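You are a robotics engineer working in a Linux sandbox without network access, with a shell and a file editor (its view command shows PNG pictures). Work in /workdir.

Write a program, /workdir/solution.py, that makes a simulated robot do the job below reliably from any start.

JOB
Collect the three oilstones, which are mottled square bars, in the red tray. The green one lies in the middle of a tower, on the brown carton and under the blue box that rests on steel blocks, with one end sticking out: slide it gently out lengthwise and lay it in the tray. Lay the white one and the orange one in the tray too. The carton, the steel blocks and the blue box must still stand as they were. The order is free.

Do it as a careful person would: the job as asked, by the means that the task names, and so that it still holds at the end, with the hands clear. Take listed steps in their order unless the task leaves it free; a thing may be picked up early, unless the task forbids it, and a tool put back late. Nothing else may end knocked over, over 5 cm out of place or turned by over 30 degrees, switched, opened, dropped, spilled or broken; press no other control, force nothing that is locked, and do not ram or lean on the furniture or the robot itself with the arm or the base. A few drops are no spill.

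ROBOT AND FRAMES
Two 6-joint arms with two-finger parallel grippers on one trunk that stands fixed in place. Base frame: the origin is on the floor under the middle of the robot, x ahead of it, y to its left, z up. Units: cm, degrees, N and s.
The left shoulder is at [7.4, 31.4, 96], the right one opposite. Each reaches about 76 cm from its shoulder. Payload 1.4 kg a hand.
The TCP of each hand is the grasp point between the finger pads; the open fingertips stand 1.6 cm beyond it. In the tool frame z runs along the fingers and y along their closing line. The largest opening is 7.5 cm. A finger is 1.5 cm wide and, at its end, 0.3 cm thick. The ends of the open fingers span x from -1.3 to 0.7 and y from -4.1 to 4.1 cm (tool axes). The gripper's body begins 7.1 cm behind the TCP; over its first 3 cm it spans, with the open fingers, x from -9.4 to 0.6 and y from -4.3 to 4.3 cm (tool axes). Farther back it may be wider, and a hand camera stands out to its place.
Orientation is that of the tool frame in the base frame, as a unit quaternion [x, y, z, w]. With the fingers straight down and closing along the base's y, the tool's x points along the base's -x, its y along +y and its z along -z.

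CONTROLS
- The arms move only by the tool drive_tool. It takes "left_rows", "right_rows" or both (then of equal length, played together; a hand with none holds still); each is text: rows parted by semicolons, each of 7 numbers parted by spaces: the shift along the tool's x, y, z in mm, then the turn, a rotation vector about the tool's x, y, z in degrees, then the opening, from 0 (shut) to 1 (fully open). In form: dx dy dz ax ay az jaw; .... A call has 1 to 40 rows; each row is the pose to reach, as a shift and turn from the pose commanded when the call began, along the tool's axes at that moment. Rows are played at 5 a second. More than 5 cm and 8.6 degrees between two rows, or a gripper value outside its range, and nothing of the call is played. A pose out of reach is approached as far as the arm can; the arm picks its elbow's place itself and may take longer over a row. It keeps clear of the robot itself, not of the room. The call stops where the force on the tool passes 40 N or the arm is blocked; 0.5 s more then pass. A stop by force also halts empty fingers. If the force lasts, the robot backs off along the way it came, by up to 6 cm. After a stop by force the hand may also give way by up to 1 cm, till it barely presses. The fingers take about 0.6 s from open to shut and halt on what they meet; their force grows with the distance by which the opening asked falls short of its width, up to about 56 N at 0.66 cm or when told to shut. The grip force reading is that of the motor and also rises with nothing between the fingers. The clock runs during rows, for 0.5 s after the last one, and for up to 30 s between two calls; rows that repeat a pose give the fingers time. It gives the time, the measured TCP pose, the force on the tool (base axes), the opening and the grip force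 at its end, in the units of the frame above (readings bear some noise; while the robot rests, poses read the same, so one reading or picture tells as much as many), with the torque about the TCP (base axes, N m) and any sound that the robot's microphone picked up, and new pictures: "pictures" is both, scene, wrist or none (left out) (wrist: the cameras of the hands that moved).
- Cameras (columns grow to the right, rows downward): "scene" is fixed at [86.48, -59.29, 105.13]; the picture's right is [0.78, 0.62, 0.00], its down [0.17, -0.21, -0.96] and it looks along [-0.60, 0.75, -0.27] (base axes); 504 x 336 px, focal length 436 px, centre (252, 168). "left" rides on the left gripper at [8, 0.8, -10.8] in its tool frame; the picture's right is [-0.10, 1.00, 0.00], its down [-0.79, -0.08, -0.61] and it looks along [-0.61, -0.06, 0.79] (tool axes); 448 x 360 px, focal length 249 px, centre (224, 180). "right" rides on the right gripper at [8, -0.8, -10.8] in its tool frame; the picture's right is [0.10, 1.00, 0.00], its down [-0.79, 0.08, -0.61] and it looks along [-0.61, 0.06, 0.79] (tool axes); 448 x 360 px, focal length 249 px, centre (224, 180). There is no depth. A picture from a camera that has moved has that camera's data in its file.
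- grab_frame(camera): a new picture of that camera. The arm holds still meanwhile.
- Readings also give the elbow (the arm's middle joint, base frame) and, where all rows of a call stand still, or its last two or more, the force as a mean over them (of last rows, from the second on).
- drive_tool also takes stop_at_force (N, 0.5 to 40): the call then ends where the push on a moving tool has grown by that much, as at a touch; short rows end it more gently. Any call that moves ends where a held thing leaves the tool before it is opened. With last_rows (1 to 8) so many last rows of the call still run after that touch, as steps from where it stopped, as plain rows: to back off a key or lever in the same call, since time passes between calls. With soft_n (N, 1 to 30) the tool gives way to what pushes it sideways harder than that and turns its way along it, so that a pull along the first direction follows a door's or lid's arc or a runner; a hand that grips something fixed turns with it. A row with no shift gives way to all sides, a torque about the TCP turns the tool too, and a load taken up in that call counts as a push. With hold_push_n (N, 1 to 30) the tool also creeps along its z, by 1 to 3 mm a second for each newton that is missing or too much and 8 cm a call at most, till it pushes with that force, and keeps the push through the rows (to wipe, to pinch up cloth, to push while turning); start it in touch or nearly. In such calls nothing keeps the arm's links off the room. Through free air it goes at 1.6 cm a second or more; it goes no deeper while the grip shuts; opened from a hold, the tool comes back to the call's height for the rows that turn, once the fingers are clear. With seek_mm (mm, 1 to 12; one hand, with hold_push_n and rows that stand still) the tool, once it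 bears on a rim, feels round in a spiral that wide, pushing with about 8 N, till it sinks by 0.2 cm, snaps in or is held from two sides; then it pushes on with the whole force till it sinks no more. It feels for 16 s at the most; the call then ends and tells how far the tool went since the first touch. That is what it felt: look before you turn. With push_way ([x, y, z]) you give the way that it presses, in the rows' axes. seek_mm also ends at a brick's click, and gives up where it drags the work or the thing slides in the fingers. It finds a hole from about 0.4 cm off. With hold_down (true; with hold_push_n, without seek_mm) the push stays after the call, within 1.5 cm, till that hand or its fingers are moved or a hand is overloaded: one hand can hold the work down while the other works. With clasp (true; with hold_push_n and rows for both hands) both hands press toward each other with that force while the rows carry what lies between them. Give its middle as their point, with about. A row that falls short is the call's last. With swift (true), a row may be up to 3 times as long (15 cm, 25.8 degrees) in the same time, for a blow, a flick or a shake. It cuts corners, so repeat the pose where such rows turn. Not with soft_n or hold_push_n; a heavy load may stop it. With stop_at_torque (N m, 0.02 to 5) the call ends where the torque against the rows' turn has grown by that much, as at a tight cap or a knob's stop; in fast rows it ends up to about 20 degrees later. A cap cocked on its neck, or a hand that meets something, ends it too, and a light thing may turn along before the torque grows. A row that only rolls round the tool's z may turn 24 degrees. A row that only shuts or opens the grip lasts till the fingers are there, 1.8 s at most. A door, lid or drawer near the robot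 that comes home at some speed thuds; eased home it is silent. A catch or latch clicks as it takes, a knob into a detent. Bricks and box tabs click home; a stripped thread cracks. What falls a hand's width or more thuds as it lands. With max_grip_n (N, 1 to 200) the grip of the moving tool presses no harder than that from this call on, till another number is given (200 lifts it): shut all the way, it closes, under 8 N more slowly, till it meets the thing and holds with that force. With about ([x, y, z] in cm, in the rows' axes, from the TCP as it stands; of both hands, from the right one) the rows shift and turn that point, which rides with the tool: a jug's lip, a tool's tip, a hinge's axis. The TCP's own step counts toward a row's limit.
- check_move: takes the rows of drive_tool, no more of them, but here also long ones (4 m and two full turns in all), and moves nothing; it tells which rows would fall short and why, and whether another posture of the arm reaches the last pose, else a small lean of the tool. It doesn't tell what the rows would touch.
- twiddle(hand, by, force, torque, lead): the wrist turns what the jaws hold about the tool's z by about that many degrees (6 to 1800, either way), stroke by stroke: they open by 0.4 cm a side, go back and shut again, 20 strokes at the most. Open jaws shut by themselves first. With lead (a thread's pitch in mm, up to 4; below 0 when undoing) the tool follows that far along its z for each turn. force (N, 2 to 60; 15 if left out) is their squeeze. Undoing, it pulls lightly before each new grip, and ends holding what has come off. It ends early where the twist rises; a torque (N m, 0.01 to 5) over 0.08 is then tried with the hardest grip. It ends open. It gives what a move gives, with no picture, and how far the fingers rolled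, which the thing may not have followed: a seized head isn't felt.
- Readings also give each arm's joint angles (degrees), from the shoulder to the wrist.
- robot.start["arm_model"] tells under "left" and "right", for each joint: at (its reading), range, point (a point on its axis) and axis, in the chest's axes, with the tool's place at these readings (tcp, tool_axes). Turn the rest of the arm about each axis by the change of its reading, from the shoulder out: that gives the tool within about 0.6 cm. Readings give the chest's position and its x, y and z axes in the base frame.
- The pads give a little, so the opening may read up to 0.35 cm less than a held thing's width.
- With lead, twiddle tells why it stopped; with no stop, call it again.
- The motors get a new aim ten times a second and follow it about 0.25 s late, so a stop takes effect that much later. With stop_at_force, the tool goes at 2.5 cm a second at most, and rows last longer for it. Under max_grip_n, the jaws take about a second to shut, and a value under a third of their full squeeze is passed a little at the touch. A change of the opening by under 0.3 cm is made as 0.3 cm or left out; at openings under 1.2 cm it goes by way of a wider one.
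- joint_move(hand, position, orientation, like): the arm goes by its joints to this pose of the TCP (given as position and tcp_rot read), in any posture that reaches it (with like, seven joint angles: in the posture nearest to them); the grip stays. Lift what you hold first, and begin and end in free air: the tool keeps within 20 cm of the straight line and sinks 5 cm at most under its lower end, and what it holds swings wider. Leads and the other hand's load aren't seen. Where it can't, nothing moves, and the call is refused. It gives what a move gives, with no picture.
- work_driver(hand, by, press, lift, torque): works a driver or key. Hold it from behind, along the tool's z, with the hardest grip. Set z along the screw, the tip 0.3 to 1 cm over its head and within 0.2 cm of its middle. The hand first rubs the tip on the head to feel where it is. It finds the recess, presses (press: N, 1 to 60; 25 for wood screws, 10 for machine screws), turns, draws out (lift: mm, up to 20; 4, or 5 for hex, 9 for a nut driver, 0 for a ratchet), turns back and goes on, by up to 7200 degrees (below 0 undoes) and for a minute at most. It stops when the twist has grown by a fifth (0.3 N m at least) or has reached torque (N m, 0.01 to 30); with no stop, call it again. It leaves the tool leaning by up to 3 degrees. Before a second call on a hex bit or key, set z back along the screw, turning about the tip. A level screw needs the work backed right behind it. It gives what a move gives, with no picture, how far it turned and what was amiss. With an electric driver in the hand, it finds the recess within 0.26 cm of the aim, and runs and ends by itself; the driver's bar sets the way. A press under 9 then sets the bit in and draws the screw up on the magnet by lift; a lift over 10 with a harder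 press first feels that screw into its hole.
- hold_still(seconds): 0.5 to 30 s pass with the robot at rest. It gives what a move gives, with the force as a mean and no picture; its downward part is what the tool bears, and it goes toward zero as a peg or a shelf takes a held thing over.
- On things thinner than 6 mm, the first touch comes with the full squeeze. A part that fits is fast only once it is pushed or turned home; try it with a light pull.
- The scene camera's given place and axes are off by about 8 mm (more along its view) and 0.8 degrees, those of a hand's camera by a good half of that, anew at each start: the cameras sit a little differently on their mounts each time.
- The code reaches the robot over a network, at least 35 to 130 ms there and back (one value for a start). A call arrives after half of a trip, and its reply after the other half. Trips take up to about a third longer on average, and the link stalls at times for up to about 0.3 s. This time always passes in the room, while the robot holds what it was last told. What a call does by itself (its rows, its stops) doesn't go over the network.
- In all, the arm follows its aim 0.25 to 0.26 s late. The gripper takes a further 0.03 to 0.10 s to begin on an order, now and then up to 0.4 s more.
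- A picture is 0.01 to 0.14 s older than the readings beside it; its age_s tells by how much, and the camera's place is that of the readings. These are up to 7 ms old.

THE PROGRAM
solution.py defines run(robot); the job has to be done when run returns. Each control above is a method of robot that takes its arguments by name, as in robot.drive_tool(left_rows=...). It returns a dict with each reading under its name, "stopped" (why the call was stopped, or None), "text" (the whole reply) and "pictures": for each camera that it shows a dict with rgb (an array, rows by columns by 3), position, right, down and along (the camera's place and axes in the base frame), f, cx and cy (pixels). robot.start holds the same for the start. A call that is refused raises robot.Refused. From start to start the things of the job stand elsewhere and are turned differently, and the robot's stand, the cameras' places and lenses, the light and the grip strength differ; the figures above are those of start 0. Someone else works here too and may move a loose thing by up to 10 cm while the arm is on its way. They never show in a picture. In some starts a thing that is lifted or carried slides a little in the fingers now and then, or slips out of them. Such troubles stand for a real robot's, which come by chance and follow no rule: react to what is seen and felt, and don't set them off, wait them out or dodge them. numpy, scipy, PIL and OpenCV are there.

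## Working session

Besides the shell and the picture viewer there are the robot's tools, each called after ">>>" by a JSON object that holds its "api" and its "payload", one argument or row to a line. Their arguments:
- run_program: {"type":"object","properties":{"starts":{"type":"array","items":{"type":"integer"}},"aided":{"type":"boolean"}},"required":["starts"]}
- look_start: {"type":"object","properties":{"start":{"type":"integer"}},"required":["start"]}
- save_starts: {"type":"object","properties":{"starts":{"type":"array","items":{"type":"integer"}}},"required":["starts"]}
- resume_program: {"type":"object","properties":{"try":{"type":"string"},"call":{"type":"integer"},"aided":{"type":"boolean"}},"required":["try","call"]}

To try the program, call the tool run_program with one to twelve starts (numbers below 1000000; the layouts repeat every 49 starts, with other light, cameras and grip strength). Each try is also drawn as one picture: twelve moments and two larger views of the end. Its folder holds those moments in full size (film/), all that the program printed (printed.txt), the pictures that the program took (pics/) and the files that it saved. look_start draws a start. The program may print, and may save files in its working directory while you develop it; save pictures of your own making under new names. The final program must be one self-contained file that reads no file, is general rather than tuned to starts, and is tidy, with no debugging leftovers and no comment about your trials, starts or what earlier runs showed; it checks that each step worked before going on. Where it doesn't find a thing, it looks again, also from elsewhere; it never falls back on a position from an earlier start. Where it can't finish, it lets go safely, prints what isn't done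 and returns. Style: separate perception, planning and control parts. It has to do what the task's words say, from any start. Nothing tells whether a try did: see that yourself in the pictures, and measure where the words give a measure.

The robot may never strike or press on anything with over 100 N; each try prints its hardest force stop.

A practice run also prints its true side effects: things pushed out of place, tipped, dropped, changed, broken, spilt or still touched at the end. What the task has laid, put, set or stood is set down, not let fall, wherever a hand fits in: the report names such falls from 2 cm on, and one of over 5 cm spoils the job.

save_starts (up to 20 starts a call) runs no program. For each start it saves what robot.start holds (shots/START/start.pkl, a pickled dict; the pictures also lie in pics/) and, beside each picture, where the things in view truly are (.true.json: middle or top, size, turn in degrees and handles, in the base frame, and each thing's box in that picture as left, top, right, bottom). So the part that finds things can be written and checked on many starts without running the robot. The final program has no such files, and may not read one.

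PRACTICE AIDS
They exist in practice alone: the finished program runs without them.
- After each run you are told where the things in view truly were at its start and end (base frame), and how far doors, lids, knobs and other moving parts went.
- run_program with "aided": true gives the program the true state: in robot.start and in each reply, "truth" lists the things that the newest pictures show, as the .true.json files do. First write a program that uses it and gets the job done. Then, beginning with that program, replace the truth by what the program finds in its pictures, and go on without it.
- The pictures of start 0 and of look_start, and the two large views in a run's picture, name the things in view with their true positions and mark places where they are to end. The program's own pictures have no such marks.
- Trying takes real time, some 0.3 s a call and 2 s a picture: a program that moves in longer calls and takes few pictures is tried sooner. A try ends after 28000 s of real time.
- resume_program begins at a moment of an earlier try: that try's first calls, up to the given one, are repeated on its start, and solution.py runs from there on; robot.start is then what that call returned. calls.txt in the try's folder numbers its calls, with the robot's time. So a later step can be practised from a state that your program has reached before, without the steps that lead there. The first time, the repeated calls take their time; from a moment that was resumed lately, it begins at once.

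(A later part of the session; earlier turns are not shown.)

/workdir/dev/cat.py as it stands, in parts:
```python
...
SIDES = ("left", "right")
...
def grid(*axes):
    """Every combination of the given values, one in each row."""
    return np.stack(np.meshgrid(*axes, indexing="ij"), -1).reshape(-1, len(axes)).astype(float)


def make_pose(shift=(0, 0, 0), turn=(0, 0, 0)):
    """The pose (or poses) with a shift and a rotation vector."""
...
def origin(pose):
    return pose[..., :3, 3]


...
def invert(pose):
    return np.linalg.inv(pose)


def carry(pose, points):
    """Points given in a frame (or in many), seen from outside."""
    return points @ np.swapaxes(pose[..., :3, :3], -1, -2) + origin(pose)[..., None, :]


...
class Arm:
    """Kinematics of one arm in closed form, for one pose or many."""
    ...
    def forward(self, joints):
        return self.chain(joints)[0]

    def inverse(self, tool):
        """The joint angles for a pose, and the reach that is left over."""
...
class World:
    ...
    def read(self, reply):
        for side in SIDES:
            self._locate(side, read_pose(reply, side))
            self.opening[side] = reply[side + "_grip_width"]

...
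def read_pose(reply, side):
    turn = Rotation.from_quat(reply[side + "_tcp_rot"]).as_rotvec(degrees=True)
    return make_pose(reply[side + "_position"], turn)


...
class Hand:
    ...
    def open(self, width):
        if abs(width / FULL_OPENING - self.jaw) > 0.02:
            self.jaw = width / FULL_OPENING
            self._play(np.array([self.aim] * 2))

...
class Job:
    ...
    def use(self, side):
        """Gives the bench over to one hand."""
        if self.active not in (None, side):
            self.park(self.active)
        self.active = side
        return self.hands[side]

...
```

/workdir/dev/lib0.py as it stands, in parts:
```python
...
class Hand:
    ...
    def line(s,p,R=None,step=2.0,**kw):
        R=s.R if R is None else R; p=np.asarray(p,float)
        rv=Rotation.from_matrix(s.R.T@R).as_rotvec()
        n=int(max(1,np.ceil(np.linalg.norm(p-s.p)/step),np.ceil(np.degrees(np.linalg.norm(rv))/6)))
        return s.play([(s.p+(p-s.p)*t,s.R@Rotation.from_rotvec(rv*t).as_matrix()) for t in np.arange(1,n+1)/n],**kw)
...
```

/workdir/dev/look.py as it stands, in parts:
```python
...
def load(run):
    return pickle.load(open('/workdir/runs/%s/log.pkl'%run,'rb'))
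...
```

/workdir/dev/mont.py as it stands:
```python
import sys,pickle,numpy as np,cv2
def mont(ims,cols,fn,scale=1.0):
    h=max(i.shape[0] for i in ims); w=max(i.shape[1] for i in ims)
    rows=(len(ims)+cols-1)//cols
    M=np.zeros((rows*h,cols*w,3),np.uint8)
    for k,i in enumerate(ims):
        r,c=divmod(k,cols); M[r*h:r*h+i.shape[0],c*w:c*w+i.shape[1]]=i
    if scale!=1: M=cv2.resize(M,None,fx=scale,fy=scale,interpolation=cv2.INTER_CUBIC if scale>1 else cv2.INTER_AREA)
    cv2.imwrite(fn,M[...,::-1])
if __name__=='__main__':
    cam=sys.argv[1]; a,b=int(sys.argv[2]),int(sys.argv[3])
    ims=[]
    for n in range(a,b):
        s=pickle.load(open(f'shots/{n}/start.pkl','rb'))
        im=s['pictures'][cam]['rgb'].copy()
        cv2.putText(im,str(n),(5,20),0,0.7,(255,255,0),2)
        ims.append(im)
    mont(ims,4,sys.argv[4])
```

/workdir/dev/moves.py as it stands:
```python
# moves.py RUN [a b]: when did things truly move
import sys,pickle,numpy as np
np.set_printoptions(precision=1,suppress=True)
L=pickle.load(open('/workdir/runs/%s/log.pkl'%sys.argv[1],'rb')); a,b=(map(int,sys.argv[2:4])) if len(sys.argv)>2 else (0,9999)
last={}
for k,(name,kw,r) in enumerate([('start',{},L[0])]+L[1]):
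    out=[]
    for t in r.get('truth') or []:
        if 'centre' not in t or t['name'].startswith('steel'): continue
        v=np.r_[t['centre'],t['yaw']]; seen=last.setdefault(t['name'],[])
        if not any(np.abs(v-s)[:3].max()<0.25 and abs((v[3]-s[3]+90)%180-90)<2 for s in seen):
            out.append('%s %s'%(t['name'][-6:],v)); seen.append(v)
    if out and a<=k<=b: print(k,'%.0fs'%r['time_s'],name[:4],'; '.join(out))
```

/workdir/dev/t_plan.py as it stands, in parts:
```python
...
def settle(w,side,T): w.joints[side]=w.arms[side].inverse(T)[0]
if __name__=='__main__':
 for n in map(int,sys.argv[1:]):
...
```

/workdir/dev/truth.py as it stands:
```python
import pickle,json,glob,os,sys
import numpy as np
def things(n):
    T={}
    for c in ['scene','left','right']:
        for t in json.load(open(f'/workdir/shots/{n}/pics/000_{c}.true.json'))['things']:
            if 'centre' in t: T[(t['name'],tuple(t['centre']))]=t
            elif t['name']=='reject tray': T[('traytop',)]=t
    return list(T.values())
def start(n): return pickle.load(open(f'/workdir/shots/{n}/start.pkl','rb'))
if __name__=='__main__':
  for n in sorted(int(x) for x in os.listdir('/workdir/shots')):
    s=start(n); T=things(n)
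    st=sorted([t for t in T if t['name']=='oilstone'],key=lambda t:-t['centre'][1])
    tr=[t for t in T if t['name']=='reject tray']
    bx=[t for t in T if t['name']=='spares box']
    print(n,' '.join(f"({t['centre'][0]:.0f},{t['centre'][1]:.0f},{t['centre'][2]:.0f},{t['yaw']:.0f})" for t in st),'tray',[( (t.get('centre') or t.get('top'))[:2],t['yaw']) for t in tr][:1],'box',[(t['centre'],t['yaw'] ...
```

```bash
cd /workdir && export OMP_NUM_THREADS=1 OPENBLAS_NUM_THREADS=1 && sed -i "s/'%.0fs'%r\['time_s'\]/'%.0fs'%r.get('time_s',0)/" dev/moves.py && python3 dev/look.py 011_start4 9 11 12 13 15 17 19 21 | cut -c1-150; python3 - <<'E'
import pickle
L=pickle.load(open('/workdir/runs/011_start4/log.pkl','rb'))
for k in range(31,41):
    n,kw,r=L[1][k-1]
    if n!='grab_frame': print(k,r['time_s'],r['right_position'],r['right_ft_force'],r['right_grip_width'],r.get('right_joint angles'),len(kw['right_rows'].split(';')))
print([t for t in L[1][35][2]['truth'] if t['name']=='oilstone'])
E
```

```text
9 w d0.9/0.4 e(1.7 0.5 -0.1 -1) | !c 0.16/0.04/0.8/0 w 0.63/0.53/1.0/14
11 w d0.1/0.6 e(1.6 0.6 -0.2 -1) | !c 0.15/0.12/0.3/1 w 0.63/0.37/1.0/4
12 w* d1.9/11.9 e(1.1 -1.3 0.2 -1) | !c 0.16/0.21/0.5/0 w+ 0.55/0.70/0.8/7
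13 t d8.9/3.3 e(4.7 -1.5 -0.2 -5); w* d1.0/4.1 e(-0.2 -0.4 3.0 -2) | t+ 0.51/0.61/0.5/7 w+ 0.53/0.53/0.6/1
15 t d6.2/3.2 e(3.4 -1.2 -0.2 -4) | t+ 0.74/0.66/0.4/3 !w+ 0.35/0.65/0.5/11
17 t d5.7/3.3 e(2.7 -1.1 -0.2 -4); w* d1.4/11.9 e(-1.5 -0.3 3.2 -1) | t+ 0.78/0.71/0.3/2 w+ 0.51/0.41/0.8/3
19 t d7.1/4.2 e(4.5 -1.7 -0.1 -5); w* d2.3/17.3 e(0.3 -0.4 2.6 -1) | t+ 0.76/0.76/0.4/2 w+ 0.67/0.71/0.8/9
21 w* d0.7/37.0 e(-0.0 -0.4 3.3 -2) | !t+ 0.78/0.75/0.3/4 w+ 0.51/0.45/0.5/11
31 74.7 [48.8, 13.62, 72.86] [6.0, 4.9, -1.5] 7.5 [41.0, 75.1, 0.0, 47.6, 24.8, 64.9, -33.3] 1
32 75.8 [48.7, 13.64, 72.96] [1.7, 0.4, -1.3] 4.4 [41.0, 75.2, 0.0, 47.0, 25.6, 64.6, -33.3] 2
33 77.0 [48.7, 13.63, 72.92] [6.2, 3.7, -1.4] 3.4 [41.0, 75.1, 0.0, 47.5, 25.1, 64.6, -33.4] 2
34 78.2 [48.67, 13.61, 72.94] [1.6, 0.7, -1.1] 2.7 [41.0, 75.1, 0.0, 47.2, 25.5, 64.5, -33.4] 2
35 79.3 [48.67, 13.61, 72.94] [2.1, 1.5, 0.2] 2.46 [41.0, 75.1, 0.0, 47.3, 25.4, 64.5, -33.4] 2
36 80.9 [48.13, 13.12, 75.8] [3.4, 3.6, -4.1] 2.46 [40.9, 71.6, 0.0, 46.9, 31.4, 64.5, -33.5] 5
38 85.5 [57.79, -0.12, 76.19] [-9.4, -5.7, 1.5] 2.41 [35.1, 60.6, 0.0, 74.3, 1.7, 113.7, 19.7] 15
39 86.3 [58.17, -0.48, 76.56] [-2.0, -2.3, -4.1] 2.41 [34.7, 60.5, 0.0, 73.5, 2.5, 114.1, 19.6] 1
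40 87.0 [58.17, -0.49, 76.6] [9.3, 8.1, -6.3] 2.41 [34.7, 60.4, 0.0, 73.8, 2.2, 114.1, 19.6] 1
[{'name': 'oilstone', 'centre': [57.5, 25.2, 82.2], 'size': [12.0, 2.5, 2.5], 'yaw': -90.0, 'tilt': 0, 'foot_top_z': [81.0, 83.5]}, {'name': 'oilstone', 'centre': [47.3, 12.7, 75.1], 'size': [12.0, 2.5, 2.5], 'yaw': 78.0, 'tilt': 2, 'foot_top_z': [73.6, 76.5]}, {'name': 'oilstone', 'centre': [55.9, -36.7, 72.2], 'size': [12.0, 2.5, 2.5], 'yaw': 42.0, 'tilt': 0, 'foot_top_z': [71.0, 73.5]}]
```

View /workdir/dev/v.png

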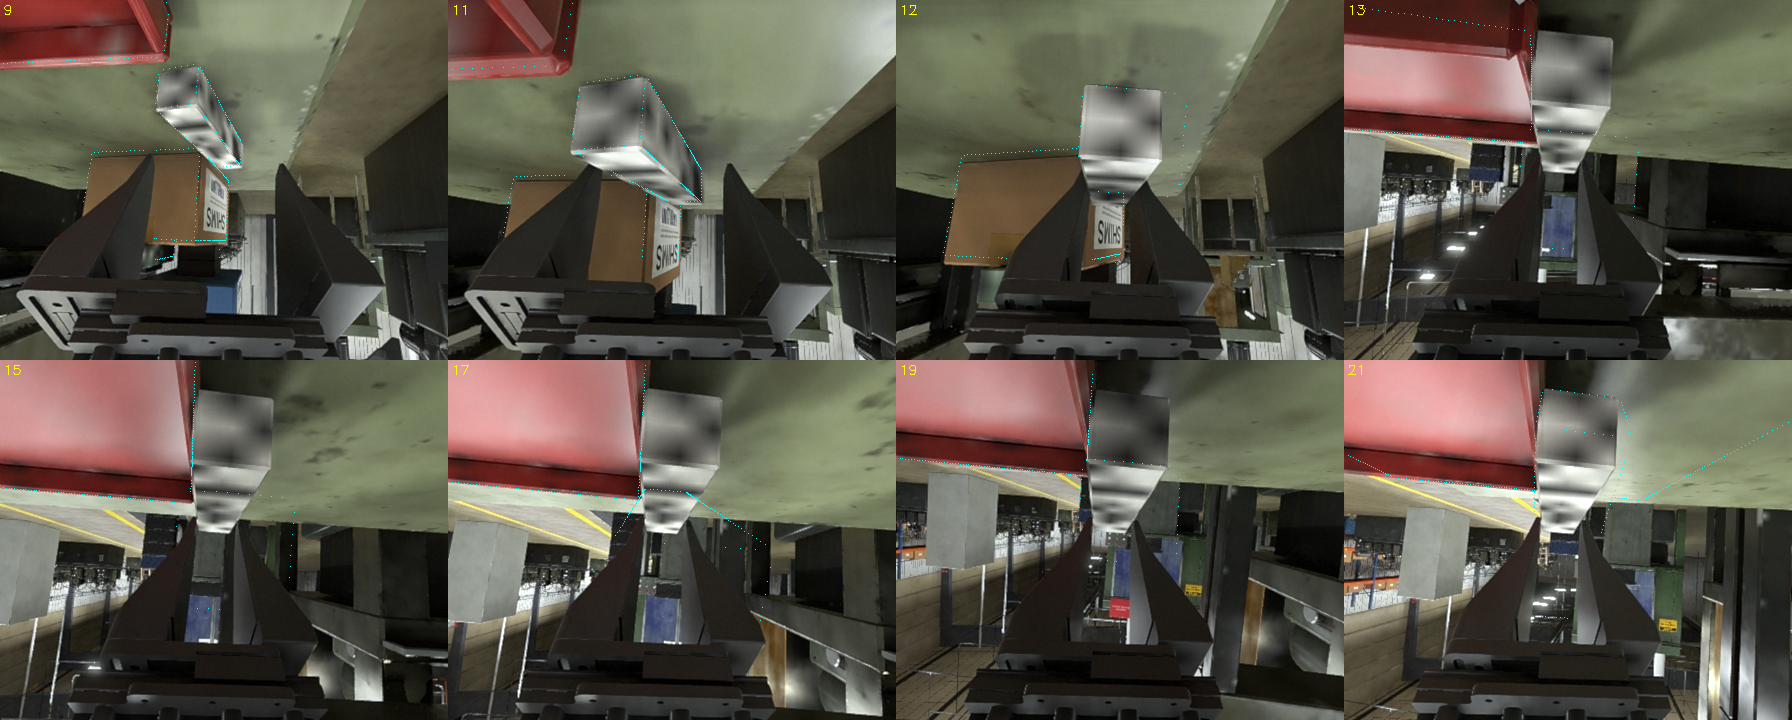

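```bash
cd /workdir && export OMP_NUM_THREADS=1 OPENBLAS_NUM_THREADS=1 && cat > dev/slides.py <<'E'
# slides.py RUN.. : true place of the held stone in the (read) tool frame over each hold
exec(open('/workdir/dev/pt.py').read())
for run in sys.argv[1:]:
    L=pickle.load(open('/workdir/runs/%s/log.pkl'%run,'rb')); cur={}
    for k,(n,kw,r) in enumerate(L[1],1):
        if n!='drive_tool': continue
        side='left' if 'left_rows' in kw else 'right'; jaw=float(kw[side+'_rows'].split()[-1]); T=read_pose(r,side)
        st=[t for t in r.get('truth') or [] if t['name']=='oilstone']
        st=min(st,key=lambda t:np.linalg.norm(t['centre']-origin(T)),default=None)
        if jaw==0 and st:
            p=carry(invert(T),np.array([st['centre']]))[0]; w=r[side+'_grip_width']
            if side not in cur: cur[side]=p; out='%s %d %s p%s'%(run,k,side[0],np.round(p,1)); 
            elif np.linalg.norm(p-cur[side])>0.6 or w<2:
                out+=' |%d d%s tilt%s w%.1f'%(k,np.round(p-cur[side],1),st['tilt'],w); cur[side]=p
            if r['stopped']: out+=' STOP@%d z%.0f%s'%(k,T[2,3],' '.join(l for l in r['text'].split('\n') if 'sound' in l or 'thud' in l))
        elif side in cur: print(out[:330]); cur.pop(side)
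E
python3 dev/slides.py 011_start{1,3,5,6,8,9,11,12,20,25} | sed 's/011_start//; s/  */ /g; s/\[ /[/g'
```

```text
1 34 l p[-2.6 -0.5 2. ] |42 d[1.2 -0.5 -0.1] tilt2 w2.5
1 64 r p[0.9 0.3 -0.2]
1 98 r p[0.1 0.2 0.2]
1 126 r p[4.2 0.4 1.2] |141 d[-0.2 -0.4 1.1] tilt97 w2.5
1 172 r p[-3.1 0.1 1.8] |173 d[1.9 1.4 3.3] tilt90 w0.0 STOP@173 z76
1 214 r p[-1.6 0.2 1.1]
3 27 l p[1.1 0.5 0.8] |30 d[-0.5 0.5 0.4] tilt0 w2.5
3 59 r p[0.3 -0.4 1. ] |62 d[0.6 -1. 0.1] tilt1 w2.5
3 92 l p[4.4 0.2 1.3] |109 d[0.4 -0.9 0.7] tilt1 w2.5
5 32 r p[0.2 -0.8 2.2] |35 d[0.3 0.7 -0.5] tilt3 w2.4
5 70 r p[1.1 0.3 0.4] |73 d[0.3 -0.6 0.2] tilt1 w2.4
6 28 l p[-1.3 -0.1 0.9]
6 56 r p[0.7 -0.2 0.7]
8 44 r p[0.5 0.2 0.1] |53 d[0.6 0.1 0.1] tilt0 w2.5
8 114 l p[4.9 1.3 -0.1] |133 d[-0.6 -0.1 1.3] tilt90 w2.5
8 161 r p[-1.9 -0.3 3.1]
8 198 r p[2. 0.4 -0.6]
8 226 r p[-2.3 0.1 3. ]
8 271 r p[-1.1 0.2 1. ] |272 d[3.3 0. 3. ] tilt10 w0.0 STOP@272 z78
8 294 r p[-2.6 0.2 1.9]
9 35 l p[0.8 0.4 1. ] |36 d[-1.8 0.3 3.9] tilt0 w0.0 STOP@36 z77
9 56 l p[3. 0.1 1.9] |59 d[-2. 1.3 0.4] tilt6 w2.5
9 94 r p[1. 0.2 -0. ] |97 d[0.5 -0.4 0.1] tilt2 w2.4
9 123 r p[4. -1.2 2.7] |143 d[0.3 1.5 -0.5] tilt90 w2.5
9 175 r p[0.8 0.2 0.5] |178 d[0.5 -0.2 0.6] tilt90 w2.4
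9 204 r p[-1. 0. 2.9] |205 d[3.2 0.6 2.5] tilt0 w0.0 STOP@205 z77
9 225 r p[0.2 0.1 1.5]
11 44 l p[5.7 0.5 -0.4] |45 d[0.8 -0.5 4.3] tilt0 w0.0 STOP@45 z77
11 79 r p[1. 0.2 0.7] |82 d[0.3 -0.5 0.1] tilt1 w2.5
11 104 l p[4.6 -0.1 0.6] |117 d[0.8 -0.6 0.7] tilt5 w2.5
11 170 l p[-4. 0.2 1.7] |173 d[-0.8 0.3 0.4] tilt2 w2.5
12 33 r p[1. 0.1 0.4] |36 d[0.1 0.2 0.6] tilt4 w2.4
12 66 r p[0.1 0.2 0.6] |69 d[-0.2 0.1 0.7] tilt2 w2.4
20 27 l p[0.3 -0.2 0.3] |30 d[0.7 -0.5 0.5] tilt1 w2.4 |34 d[0.1 -0.6 0.2] tilt0 w2.4
20 53 r p[1.3 -0.1 -0.2]
20 134 r p[5. -0.7 1. ] |150 d[14.4 11. 4.7] tilt180 w0.0 STOP@150 z92
20 174 r p[-2.1 0.1 3.1] |177 d[0.4 -0.4 0.7] tilt177 w2.4
20 205 l p[-2.3 -0.2 0.6]
20 234 l p[-0.2 -0.3 0.7]
20 261 l p[5.1 -0.4 -1.4]
20 291 l p[-2.9 -0. 2.2] |294 d[1.1 -1. 0.6] tilt179 w2.5
20 336 r p[-2.2 0. 2.8]
25 37 r p[-2.7 0.3 1.8]
25 65 r p[0.3 -0.1 0.5]
25 94 r p[-2.4 0.1 3. ] |110 d[-0.1 0.1 -0.6] tilt2 w2.5
```

```bash
cd /workdir && export OMP_NUM_THREADS=1 OPENBLAS_NUM_THREADS=1 && for r in 5 6 20; do echo "== $r"; c=$(grep -m1 'PICK green' runs/011_start$r/notes.txt | cut -d: -f1); dev/n 011_start$r $c $((c+14)) 150; done; python3 dev/moves.py 011_start5 85 400; python3 dev/moves.py 011_start20 75 150 | cut -c1-150;  python3 dev/moves.py 011_start25 85 112| cut -c1-150; grep 'PICK green' runs/011_start25/notes.txt
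```

```text
== 5
82: LOOK#23 r 1s b d0.1/0.0; t d0.0/0.0; w d0.0/0.0; o d0.3/0.1 | c 0.30/0.25/0.2/0 t 0.66/0.79/0.6/0 w 0.89/0.55/0.8/1 o 0.86/0.54/0.7/1
82: PICK green L s-5 t-0 r-8 o5 cost 18.3
85: settle [-0.12 0.13 0.08 0.12 -0.01 0.16]
86: LOOK#24 l 1s t d0.4/0.5; o d0.2/0.4 | !c 0.25/0.20/0.3/2 t 0.81/0.00/0.2/3 o 0.69/0.24/0.7/4
86: SETBACK the green stone is not where it was
89: LOOK#25 l 1s b d0.4/0.5 | c 0.47/0.31/0.9/5 !t 0.63/0.00/0.1/0
89: PICK green L s-4 t-0 r-8 o4 cost 20.3
91: settle [-0.17 -0.14 0.18 0.06 -0.29 0.06]
92: LOOK#26 l 0s b d0.5/0.4; o d0.3/0.4 | c 0.43/0.20/0.3/5 o 0.78/0.31/0.7/0
93: settle [-0.14 -0.11 -0.12 -0.09 -0.13 0.01]
94: LOOK#27 l 2s o d0.1/0.1 | !c 0.40/0.02/0.2/0 o 0.81/0.19/0.3/0
94: SETBACK the green stone is not where it was
== 6
69: LOOK#20 r 1s t d0.1/0.1; w d0.1/0.0; o d0.0/0.3 | t 0.68/0.78/0.6/1 w 0.70/0.66/0.9/1 o 0.72/0.64/0.7/0
69: PICK green L s-5 t-0 r-8 o4 cost 18.6
72: settle [ 0.05 0.01 0.31 -0.11 -0.16 0.05]
73: LOOK#21 l 0s b d0.4/0.4 | c 0.50/0.26/0.3/3
74: settle [ 0.06 0. 0.06 0.29 -0.29 -0.2 ]
75: LOOK#22 l 1s | !c 0.30/0.04/0.2/1
75: SETBACK the green stone is not where it was
79: LOOK#23 l 0s b d0.3/0.3 | c 0.54/0.35/0.9/3 !t 0.00/0.00/0.0/0
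79: PICK green L s-4 t-0 r-8 o4 cost 18.8
81: settle [ 0.02 -0.01 0.01 -0.04 0.03 0.02]
82: LOOK#24 l 0s b d0.3/0.3 | c 0.51/0.24/0.3/2
83: settle [ 0.04 -0.08 -0.08 -0.15 -0.11 -0.03]
== 20
66: LOOK#20 r 2s t d0.2/0.2; w d0.2/0.2; o d0.3/0.1 | t 0.83/0.79/0.6/1 w 0.79/0.73/0.6/3 o 0.85/0.75/0.6/1
66: PICK green R s-5 t-10 r-90 cost 42.0
68: settle [ 0.05 0.08 -0.05 0.12 -0.25 0.17]
69: LOOK#21 r 0s | !c 0.19/0.27/0.5/9
69: SETBACK the green stone is not where it was
72: LOOK#22 l 1s b d0.2/0.2 | c 0.58/0.29/0.7/1 !t 0.00/0.00/0.0/0
72: PICK green R s-5 t-10 r-90 cost 21.4
74: settle [ 0.01 -0.04 0.35 0.35 -0.23 0.08]
75: LOOK#23 r 0s | !c 0.26/0.27/0.7/15
75: SETBACK the green stone is not where it was
78: LOOK#24 l 1s b d0.2/0.3 | c 0.61/0.30/0.7/2 !t 0.00/0.00/0.0/0
78: PICK green R s-5 t-10 r-90 cost 45.4
136 320s driv lstone [ 53.4  24.9  82.3 -90. ]
137 321s driv lstone [ 53.   24.1  82.3 -90. ]
138 322s driv lstone [ 52.9  23.1  82.3 -90. ]
139 323s driv lstone [ 52.9  22.2  82.3 -90. ]
140 325s driv lstone [ 53.   20.4  82.3 -90. ]
141 326s driv lstone [ 53.   18.9  82.4 -90. ]
142 328s driv lstone [ 52.8  17.   82.3 -90. ]
143 330s driv lstone [ 52.7  15.3  81.6 -90. ]
146 332s driv lstone [ 52.7  13.8  81.2 -90. ]
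148 334s driv lstone [ 52.8  13.7  81.7 -90. ]
150 342s driv lstone [ 68.2 -10.9  72.2  47. ]; lstone [  55.1   -3.    72.7 -179. ]
91 155s driv es box [ 47.5  22.9  88.  -90. ]
96 162s driv lstone [ 52.1  16.4  82.4 -90. ]
97 162s driv lstone [ 51.7  16.   82.5 -90. ]
98 164s driv lstone [ 51.6  15.4  82.4 -89. ]
99 164s driv lstone [ 51.6  15.1  82.4 -89. ]
100 166s driv lstone [ 51.6  14.2  82.4 -89. ]
101 167s driv lstone [ 51.7  12.9  82.5 -89. ]
102 168s driv lstone [ 51.6  11.7  82.4 -89. ]
103 170s driv lstone [ 51.8  10.1  82.4 -89. ]
104 172s driv lstone [ 51.7   8.   82.4 -89. ]
105 173s driv lstone [ 51.8   6.2  82.2 -89. ]
106 175s driv lstone [ 51.6   4.6  82.  -90. ]
109 180s driv lstone [  41.8  -10.6   77.2 -168. ]
110 181s driv lstone [  41.1  -11.2   75.7 -168. ]
111 182s driv lstone [  41.3  -11.1   76.1 -168. ]
78: PICK green R s4 t45 r-8 o4 cost 11.7
```

```bash
cd /workdir && export OMP_NUM_THREADS=1 OPENBLAS_NUM_THREADS=1 && python3 dev/look.py 011_start5 24 26 27 011_start6 21 22 011_start20 21 23 011_start25 22 | cut -c1-150; dev/n 011_start25 78 96 130; tail -3 runs/011_start5/notes.txt | cut -c1-150; python3 - <<'E'
import pickle
L=pickle.load(open('/workdir/runs/011_start5/log.pkl','rb'))
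for k,(n,kw,r) in enumerate(L[1],1):
    if k>84:
        s=[(t['centre'],t['yaw']) for t in r.get('truth') or [] if t['name']=='oilstone' and t['centre'][2]>80]
        if s and s!=globals().get('last'): print(k,s); last=s
E
```

```text
24 t d0.4/0.5 e(0.2 0.5 -0.4 0); o d0.2/0.4 e(0.3 0.7 -0.5 0) | !c 0.25/0.20/0.3/2 t 0.81/0.00/0.2/3 o 0.69/0.24/0.7/4
26 b d0.5/0.4 e(0.1 0.9 -0.4 0); o d0.3/0.4 e(0.4 0.5 -0.5 0); g d0.4/0.4 e(-1.9 0.3 -0.4 -35) | c 0.43/0.20/0.3/5 o 0.78/0.31/0.7/0
27 o d0.1/0.1 e(0.4 0.5 -0.5 0) | !c 0.40/0.02/0.2/0 o 0.81/0.19/0.3/0
21 b d0.4/0.4 e(0.9 -0.3 -0.4 -0); g d0.3/0.3 e(0.9 -0.3 -0.3 -0) | c 0.50/0.26/0.3/3
22  | !c 0.30/0.04/0.2/1
21  | !c 0.19/0.27/0.5/9
23  | !c 0.26/0.27/0.7/15
22 t d0.1/0.2 e(1.0 0.0 -0.7 0); w d0.1/0.2 e(0.9 0.0 -0.5 0); o d0.1/0.3 e(1.0 0.0 -0.6 0) | t 0.67/0.80/0.6/1 w 0.84/0.65/0.9/0 o 0.81/0.56/1.0/0
78: LOOK#22 r 1s t d0.1/0.2; w d0.1/0.2; o d0.1/0.3 | t 0.67/0.80/0.6/1 w 0.84/0.65/0.9/0 o 0.81/0.56/1.0/0
78: PICK green R s4 t45 r-8 o4 cost 11.7
81: settle [-0.07 -0. -0.14 -0.16 0.01 -0.03]
82: LOOK#23 r 0s b d0.6/0.6 | c 0.64/0.57/0.9/12
84: settle [ 0.01 0.17 -0.13 0.11 -0.05 -0.13]
85: LOOK#24 r 1s b d0.2/0.3 | c 0.64/0.57/1.0/5
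87: settle [-0.13 -0.03 -0.02 -0.02 0.6 -0.1 ]
88: LOOK#25 r 1s b d0.2/0.2 | c 0.66/0.22/1.0/6
91: settle [-0. 0.05 0.12 -0.24 -0.11 0.2 ]
94: SHUT 2.47
95: LOOK#26 r 1s b d0.2/0.1; g* d0.2/0.8 | c 0.58/0.43/0.5/6 g 0.63/0.34/0.4/1
253: LOOK#78 l 0s o d0.1/0.1 e(0.5 0.3 -0.5 1) | !c 0.43/-0.02/0.2/0 o 0.81/0.20/0.4/0
253: SETBACK the green stone is not where it was
257: LOOK#79 l 1s b d0.3/0.4 e(0.1 0.6 -0.4 0); t d0.2/0.4 e(0.4 0.2 -0.4 1); w d0.2/0.4 e(0.4 0.2 -0.3 0); g d0.2/0.4 e(-1.8 0.1 -0.4 -35) | c 0.57/0
85 [([54.5, 23.2, 82.2], -55.0)]
```

View /workdir/dev/v.png

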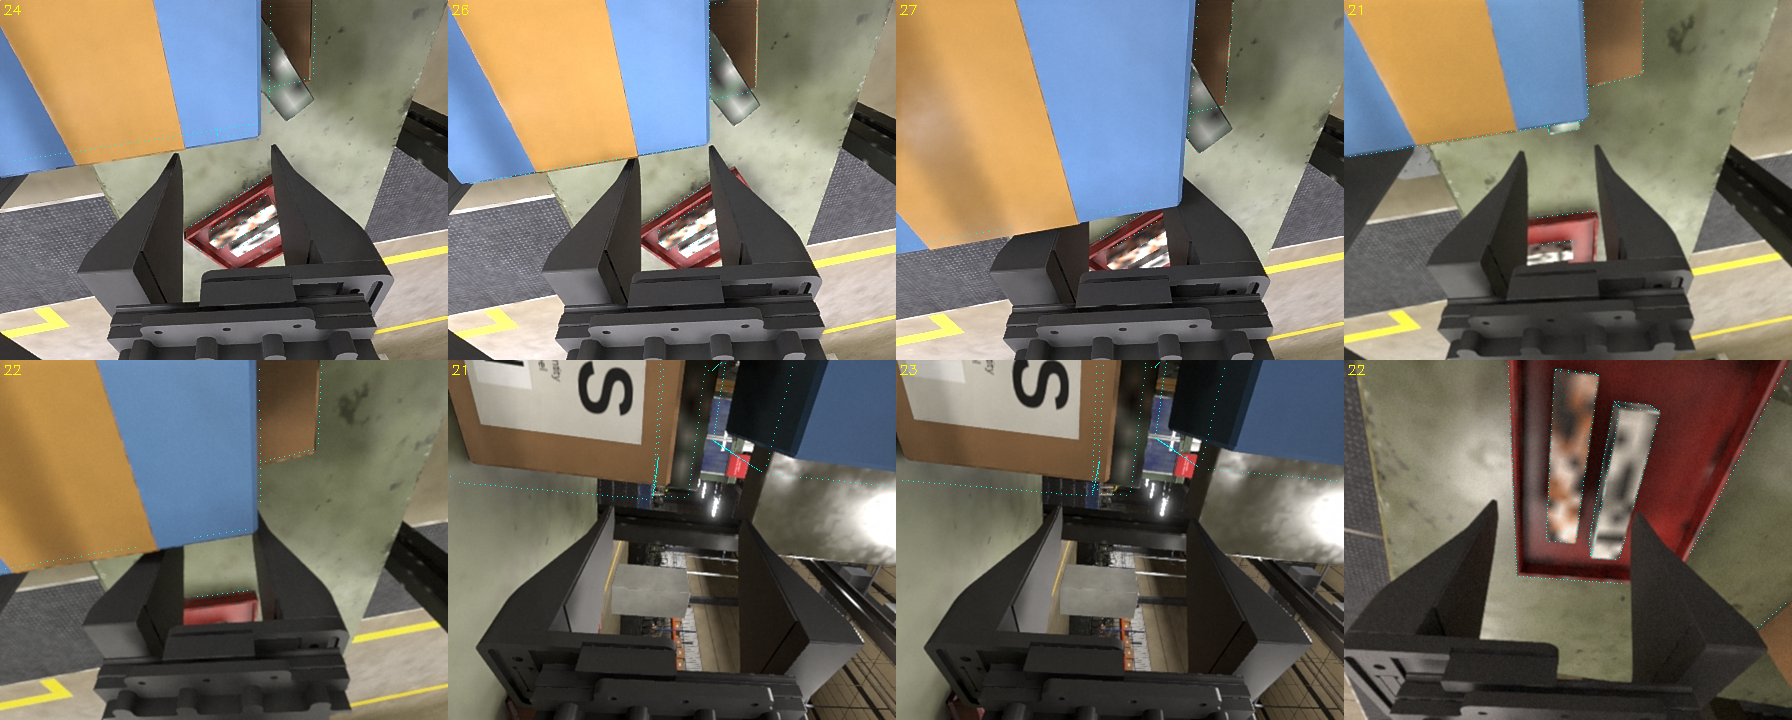

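```bash
cd /workdir && export OMP_NUM_THREADS=1 OPENBLAS_NUM_THREADS=1 && dev/n 011_start5 16 58 130 | grep -v settle | head -24; python3 - <<'E'
import pickle,cv2,glob,numpy as np,sys
sys.path.insert(0,'dev'); from mont import mont
L=pickle.load(open('/workdir/runs/011_start5/log.pkl','rb'))
last=None
for k,(n,kw,r) in enumerate(L[1],1):
    s=[(t['centre'],t['yaw']) for t in r.get('truth') or [] if t['name']=='oilstone' and t['centre'][2]>80]
    if s!=last and k<90: print(k,r.get('time_s'),s); last=s
fs=sorted(glob.glob('runs/011_start5/film/*.png'))[:6]
mont([cv2.imread(f)[...,::-1] for f in fs],3,'dev/v.png'); print(fs)
E
```

```text
16: LOOK#6 r 0s t d0.6/0.9; o d0.3/0.9 | t 0.59/0.85/0.7/5 o 0.59/0.71/1.0/1
16: PICK white R s2 t45 cost 6.6
18: LOOK#7 r 3s t d1.1/0.6; w d1.0/0.6 | !c 0.20/0.29/0.3/3 t 0.82/0.63/0.4/12 w 0.71/0.73/1.0/4
21: LOOK#8 r 1s t d0.3/0.2; w d0.4/0.3 | t 0.68/0.57/0.4/3 w 0.69/0.74/1.0/2
25: LOOK#9 r 1s t d0.3/0.6; w d0.4/0.6 | t 0.63/0.56/0.3/3 w 0.78/0.48/1.0/6
32: SHUT 2.44
34: LOOK#10 r 1s b d0.3/0.4; t d0.1/0.4; w* d0.2/0.5 | c 0.52/0.00/0.3/5 t 0.78/0.57/0.4/0 w 0.92/0.42/0.3/1
34: PLACES white (True, ([ 0. , -0. , 0.55, 0. , -0. , -0. ])) cost 2.0
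37: SETBACK the white stone did not get to its place
38: LOOK#11 r 1s b d0.2/0.2; t d0.3/0.2; w* d0.0/0.0 | c 0.53/0.33/0.2/0 t 0.72/0.70/0.6/4 w 0.89/0.43/0.3/0
38: PLACES white (True, ([ 0. , 0. , 0.55, -0. , 0. , -0. ])) cost 2.0
41: SETBACK the white stone did not get to its place
42: LOOK#12 r 1s b d0.1/0.1; t d0.1/0.2; w* d0.0/0.0 | c 0.44/0.33/0.2/0 t 0.73/0.74/0.5/3 w 0.88/0.42/0.3/0
42: PLACES white (True, ([ 0. , 0. , 0.55, 0. , 0. , -0. ])) cost 2.0
45: SETBACK the white stone did not get to its place
46: LOOK#13 r 1s b d0.1/0.1; t d0.1/0.1; w* d0.0/0.0 | c 0.47/0.32/0.2/0 t 0.72/0.70/0.5/0 w 0.89/0.43/0.3/0
46: PLACES white (True, ([-0. , 0. , 0.55, 0. , -0. , 0. ])) cost 2.0
48: LOOK#14 r 3s b d0.1/0.1; t d0.1/0.1; w* d0.0/0.0 | c 0.53/0.32/0.2/0 t 0.67/0.71/0.5/4 w 0.90/0.49/0.3/0
50: LOOK#15 r 1s b d0.1/0.1; t d0.1/0.1; w* d0.0/0.0 | c 0.66/0.00/0.2/0 t 0.67/0.65/0.5/2 w 0.90/0.44/0.3/0
55: LOOK#16 r 1s b d0.2/0.1; t d0.1/0.1; w d0.5/0.4 | c 0.53/0.32/0.3/0 t 0.64/0.76/0.6/2 w 0.91/0.57/0.7/2
55: PICK orange R s-0 t24 cost 5.0
58: LOOK#17 r 2s t d0.4/0.6; w d0.5/0.4; o d0.3/0.7 | t 0.51/0.48/0.7/2 w 0.88/0.49/1.0/2 o 0.64/0.75/1.0/3
1 None [([52.5, 22.7, 82.2], -90.0)]
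19 60.5 [([53.1, 22.8, 82.2], -77.0)]
20 61.5 [([53.2, 22.9, 82.2], -72.0)]
22 63.3 [([54.3, 23.2, 82.2], -57.0)]
23 64.2 [([54.5, 23.2, 82.2], -55.0)]
['runs/011_start5/film/00_0s.png', 'runs/011_start5/film/01_21s.png', 'runs/011_start5/film/02_52s.png', 'runs/011_start5/film/03_75s.png', 'runs/011_start5/film/04_99s.png', 'runs/011_start5/film/05_125s.png']
```

View /workdir/dev/v.png

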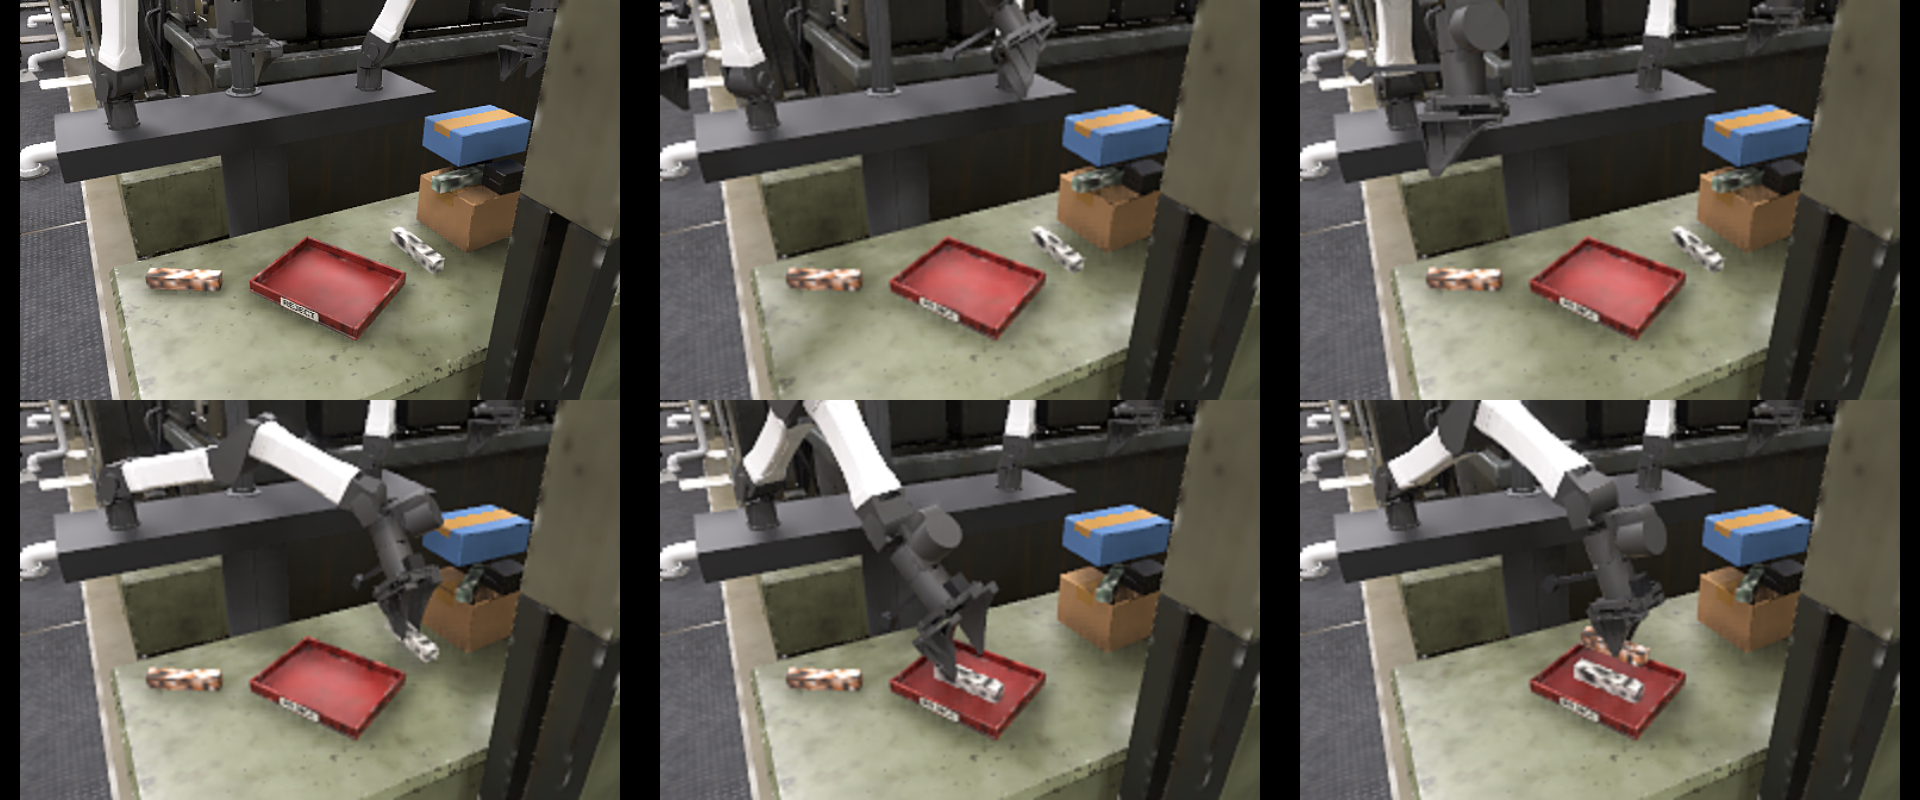

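```bash
cd /workdir && export OMP_NUM_THREADS=1 OPENBLAS_NUM_THREADS=1 && dev/n 011_start5 35 49 90 | grep settle; python3 - <<'E'
import pickle
L=pickle.load(open('/workdir/runs/011_start5/log.pkl','rb'))
for k in (35,36,37,39,40,41):
    n,kw,r=L[1][k-1]
    if n!='grab_frame': print(k,r['time_s'],r['right_position'],r['right_ft_force'],r.get('right_joint angles'),kw['right_rows'].split(';')[-1])
E
for r in 1 3 8 11; do echo "== $r"; grep -B2 'SETBACK.*\(its place\|has changed\|get to\|no grasp\)' runs/011_start$r/notes.txt | grep -v '^--' | sed 's/ e([^)]*)//g; s/; [bg] d[0-9.\/]*//; s/  */ /g; s/array//' | cut -c1-150 | grep -v PLACES | head -14; done
```

```text
37: settle [-0.61 -0.17 -0.85 -0.76 1.27 -0.13]
41: settle [-0.6 -0.37 -1.02 -0.55 1.64 -0.19]
45: settle [-0.33 -0.28 -0.92 -0.25 1.13 0.12]
47: settle [ 0. -0.14 0.16 -0.25 -0.21 -0.26]
49: settle [-0.04 0.07 0.04 0.18 -0.25 -0.15]
35 79.2 [55.83, -7.96, 77.38] [7.6, 4.2, -5.3] [23.3, 47.7, 0.0, 95.3, -6.5, 85.7, -9.0]  -3.042 -198.600 5.178 -19.089 -1.808 -19.622 0.000
36 80.0 [55.92, -7.78, 77.89] [6.2, 2.9, -3.9] [23.2, 47.0, 0.0, 95.9, -7.4, 84.8, -9.9] -5.085 0.376 -2.401 -0.354 -0.867 -0.645 0.000
37 80.9 [55.88, -7.74, 77.44] [-6.5, -3.2, 1.5] [23.4, 47.7, 0.0, 95.9, -8.0, 85.6, -9.5] 16.791 3.505 11.852 0.710 1.685 0.669 0.000
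39 82.9 [56.3, -7.66, 77.86] [0.9, 0.5, -3.8] [23.2, 47.5, 0.0, 95.6, -8.5, 85.0, -9.3] -17.290 -2.530 -5.144 -0.409 -2.215 0.321 0.000
40 83.8 [56.43, -7.43, 77.36] [-7.5, -3.8, 1.5] [23.5, 48.6, 0.0, 94.8, -8.7, 85.6, -9.1] 11.483 2.374 8.085 0.387 1.355 -0.179 0.000
41 84.8 [56.02, -7.76, 77.03] [0.1, 1.1, -4.4] [23.2, 48.5, 0.0, 95.4, -8.1, 85.1, -9.3] -2.929 -1.513 -9.304 -0.632 0.158 -0.338 0.000
== 1
39: settle [-0.18 0.13 -0.5 0.37 0.49 0.05]
40: LOOK#12 l 1s t d11.3/1.7; w* d0.0/0.1 | t+ 0.49/0.41/0.7/4 w 0.68/0.38/0.3/0
40: SETBACK the place for the white stone has changed
220: LOOK#50 r 1s b d0.2/0.2; t d0.2/0.3; w d0.2/0.2; o d0.2/0.2 | c 0.52/0.27/1.0/1 t 0.57/0.47/0.6/1 w 0.64/0.27/0.4/1 o 0.80/0.51/0.9/0 !g+ 0.65/0.
223: settle [-0.41 -0.01 1.52 -0.06 0.99 -0.19]
223: SETBACK the green stone did not get to its place
229: LOOK#52 r 1s b d0.2/0.2; t d0.2/0.2; w d0.2/0.2; o d0.2/0.2 | c 0.51/0.24/1.0/1 t 0.55/0.45/0.7/5 w 0.64/0.34/0.4/1 o 0.83/0.53/0.9/0 !g+ 0.65/0.
232: settle [-0.46 0.01 1.02 0.06 0.98 -0.46]
232: SETBACK the green stone did not get to its place
237: settle [ 0.11 -0.05 0.28 0.02 -0.31 0.09]
238: LOOK#54 r 1s b d0.1/0.1; t d0.1/0.1; w d0.1/0.0; o d0.1/0.1; g* d2.0/0.8 | c 0.51/0.27/1.0/1 t 0.53/0.44/0.6/1 w 0.73/0.35/0.5/0 o 0.80/0.50/1.0/
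238: SETBACK the place for the green stone has changed
== 3
111: settle [-0.44 0.57 -1.11 1.73 1.21 -0.01]
111: SETBACK the green stone did not get to its place
== 8
16: LOOK#6 r 0s | !t 0.33/0.43/0.4/2
16: PICK white None cost inf
16: SETBACK no grasp for the white stone is in reach
53: settle [-0.09 -0.2 -0.14 -0.2 0.33 -0.02]
54: LOOK#17 r 1s t d0.2/0.3; w d0.3/0.6; o* d0.8/14.7 | t 0.72/0.42/0.5/5 w 0.87/0.00/0.3/3 o+ 0.77/0.48/0.3/3
54: SETBACK the place for the orange stone has changed
58: settle [-0.09 -0.07 -0.04 -0.19 0.35 -0.28]
59: LOOK#19 r 1s t d0.1/0.2; o* d2.0/8.7 | t 0.80/0.70/0.5/1 o+ 0.56/0.72/0.8/6
59: SETBACK the place for the orange stone has changed
64: LOOK#21 r 1s t d0.1/0.2 | t 0.74/0.61/0.3/2 !o 0.43/0.50/0.8/0
67: settle [ 0.88 0.2 1.6 0.41 -2.38 -0.05]
67: SETBACK the orange stone did not get to its place
73: LOOK#23 r 1s t d0.1/0.2; o* d0.1/0.9 | t 0.77/0.59/0.3/1 o 0.60/0.47/0.8/0
76: settle [ 0.52 0.08 1.09 -0.05 -1.57 -0.17]
== 11
143: LOOK#35 r 1s b d0.2/0.2; w d0.7/0.2 | c 0.46/0.28/0.5/4 !t 0.41/0.57/0.4/0 w+ 0.87/0.66/1.0/0
148: settle [ 0.25 0.18 0.84 0.21 -0.04 0.13]
148: SETBACK the right hand did not get to the white stone
```

```bash
cd /workdir && export OMP_NUM_THREADS=1 OPENBLAS_NUM_THREADS=1 && cat > dev/lags.py <<'E'
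exec(open('/workdir/dev/pt.py').read())
def table(run):
    L=pickle.load(open('/workdir/runs/%s/log.pkl'%run,'rb')); s=L[0]; arms={sd:Arm(sd,s) for sd in SIDES}; aim={sd:read_pose(s,sd) for sd in SIDES}; q={sd:arms[sd].inverse(aim[sd])[0] for sd in SIDES}; R=[]
    for k,(n,kw,r) in enumerate(L[1],1):
        if n!='drive_tool': continue
        sd='left' if 'left_rows' in kw else 'right'; rows=np.array([[float(x) for x in row.split()] for row in kw[sd+'_rows'].split(';')]); A=arms[sd]
        path=aim[sd]@make_pose(rows[:,:3]/10,rows[:,3:6]); qa=A.inverse(np.vstack([aim[sd][None],path]))[0]; T=read_pose(r,sd); q1=A.inverse(T)[0]
        aim[sd]=T if r['stopped'] else path[-1]
        if not r['stopped']:
            J=(origin(A.forward(q1+1e-3*np.eye(6)))-origin(T))/np.radians(1e-3)
            R.append(dict(run=run,k=k,side=sd,lag=qa[-1]-q1,move=q1-q[sd],last=qa[-1]-qa[max(0,len(qa)-3)],load=rows[-1,6]==0 and r[sd+'_grip_width']>2,Jz=J[:,2],n=len(rows),q=q1,z=T[2,3],f=r[sd+'_ft_force']))
        q[sd]=q1
    return R
if __name__=='__main__':
    R=sum([table(os.path.basename(d)) for d in sorted(glob.glob('/workdir/runs/01[01]_*')) if not d.endswith(('start0','start4'))],[]) if (os:=__import__('os')) else 0
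    pickle.dump(R,open('/tmp/R.pkl','wb'))
    import matplotlib; matplotlib.use('Agg'); import matplotlib.pyplot as plt
    fig,ax=plt.subplots(2,3,figsize=(16,9))
    for j,a in enumerate(ax.flat):
        for ld,c in ((0,'b'),(1,'r')):
            S=[r for r in R if r['load']==ld]; m=np.array([r['move'][j] for r in S]); a.plot(np.arcsinh(m*3),[r['lag'][j] for r in S],c+'.',ms=2)
        a.set_ylim(-2.5,2.5); a.set_title('J%d'%(j+1)); a.grid()
    plt.tight_layout(); plt.savefig('/workdir/dev/v.png',dpi=80)
E
python3 dev/lags.py
```

```text
Traceback (most recent call last):
  File "/workdir/dev/lags.py", line 17, in <module>
    import matplotlib; matplotlib.use('Agg'); import matplotlib.pyplot as plt
    ^^^^^^^^^^^^^^^^^
ModuleNotFoundError: No module named 'matplotlib'
```

```bash
cd /workdir && export OMP_NUM_THREADS=1 OPENBLAS_NUM_THREADS=1 && cat >> dev/mont.py <<'E'
def scatter(series,xl,yl,title='',size=(480,330)):
    W,H=size; im=np.full((H,W,3),255,np.uint8); f=lambda x,y:(int((x-xl[0])/(xl[1]-xl[0])*W),int(H-(y-yl[0])/(yl[1]-yl[0])*H))
    for y in np.arange(np.ceil(yl[0]),yl[1]): cv2.line(im,f(xl[0],y),f(xl[1],y),(200,200,200) if y else (0,0,0),1)
    cv2.line(im,f(0,yl[0]),f(0,yl[1]),(0,0,0),1); cv2.rectangle(im,(0,0),(W-1,H-1),(0,0,0),1)
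    for xs,ys,c in series:
        for x,y in zip(xs,ys): cv2.circle(im,f(x,y),1,c,-1)
    cv2.putText(im,title,(3,14),0,0.5,(0,0,0),1); return im
E
python3 - <<'E'
import pickle,numpy as np,sys; sys.path.insert(0,'dev'); from mont import *
R=pickle.load(open('/tmp/R.pkl','rb')); ims=[]
for j in range(6):
    ims.append(scatter([([np.arcsinh(3*r['move'][j]) for r in R if r['load']==ld],[r['lag'][j] for r in R if r['load']==ld],c) for ld,c in ((0,(0,0,255)),(1,(255,0,0)))],(-6,6),(-2.5,2.5),'J%d lag vs asinh(3 move)'%(j+1)))
mont(ims,3,'dev/v.png')
E
```

```text
(no output)
```

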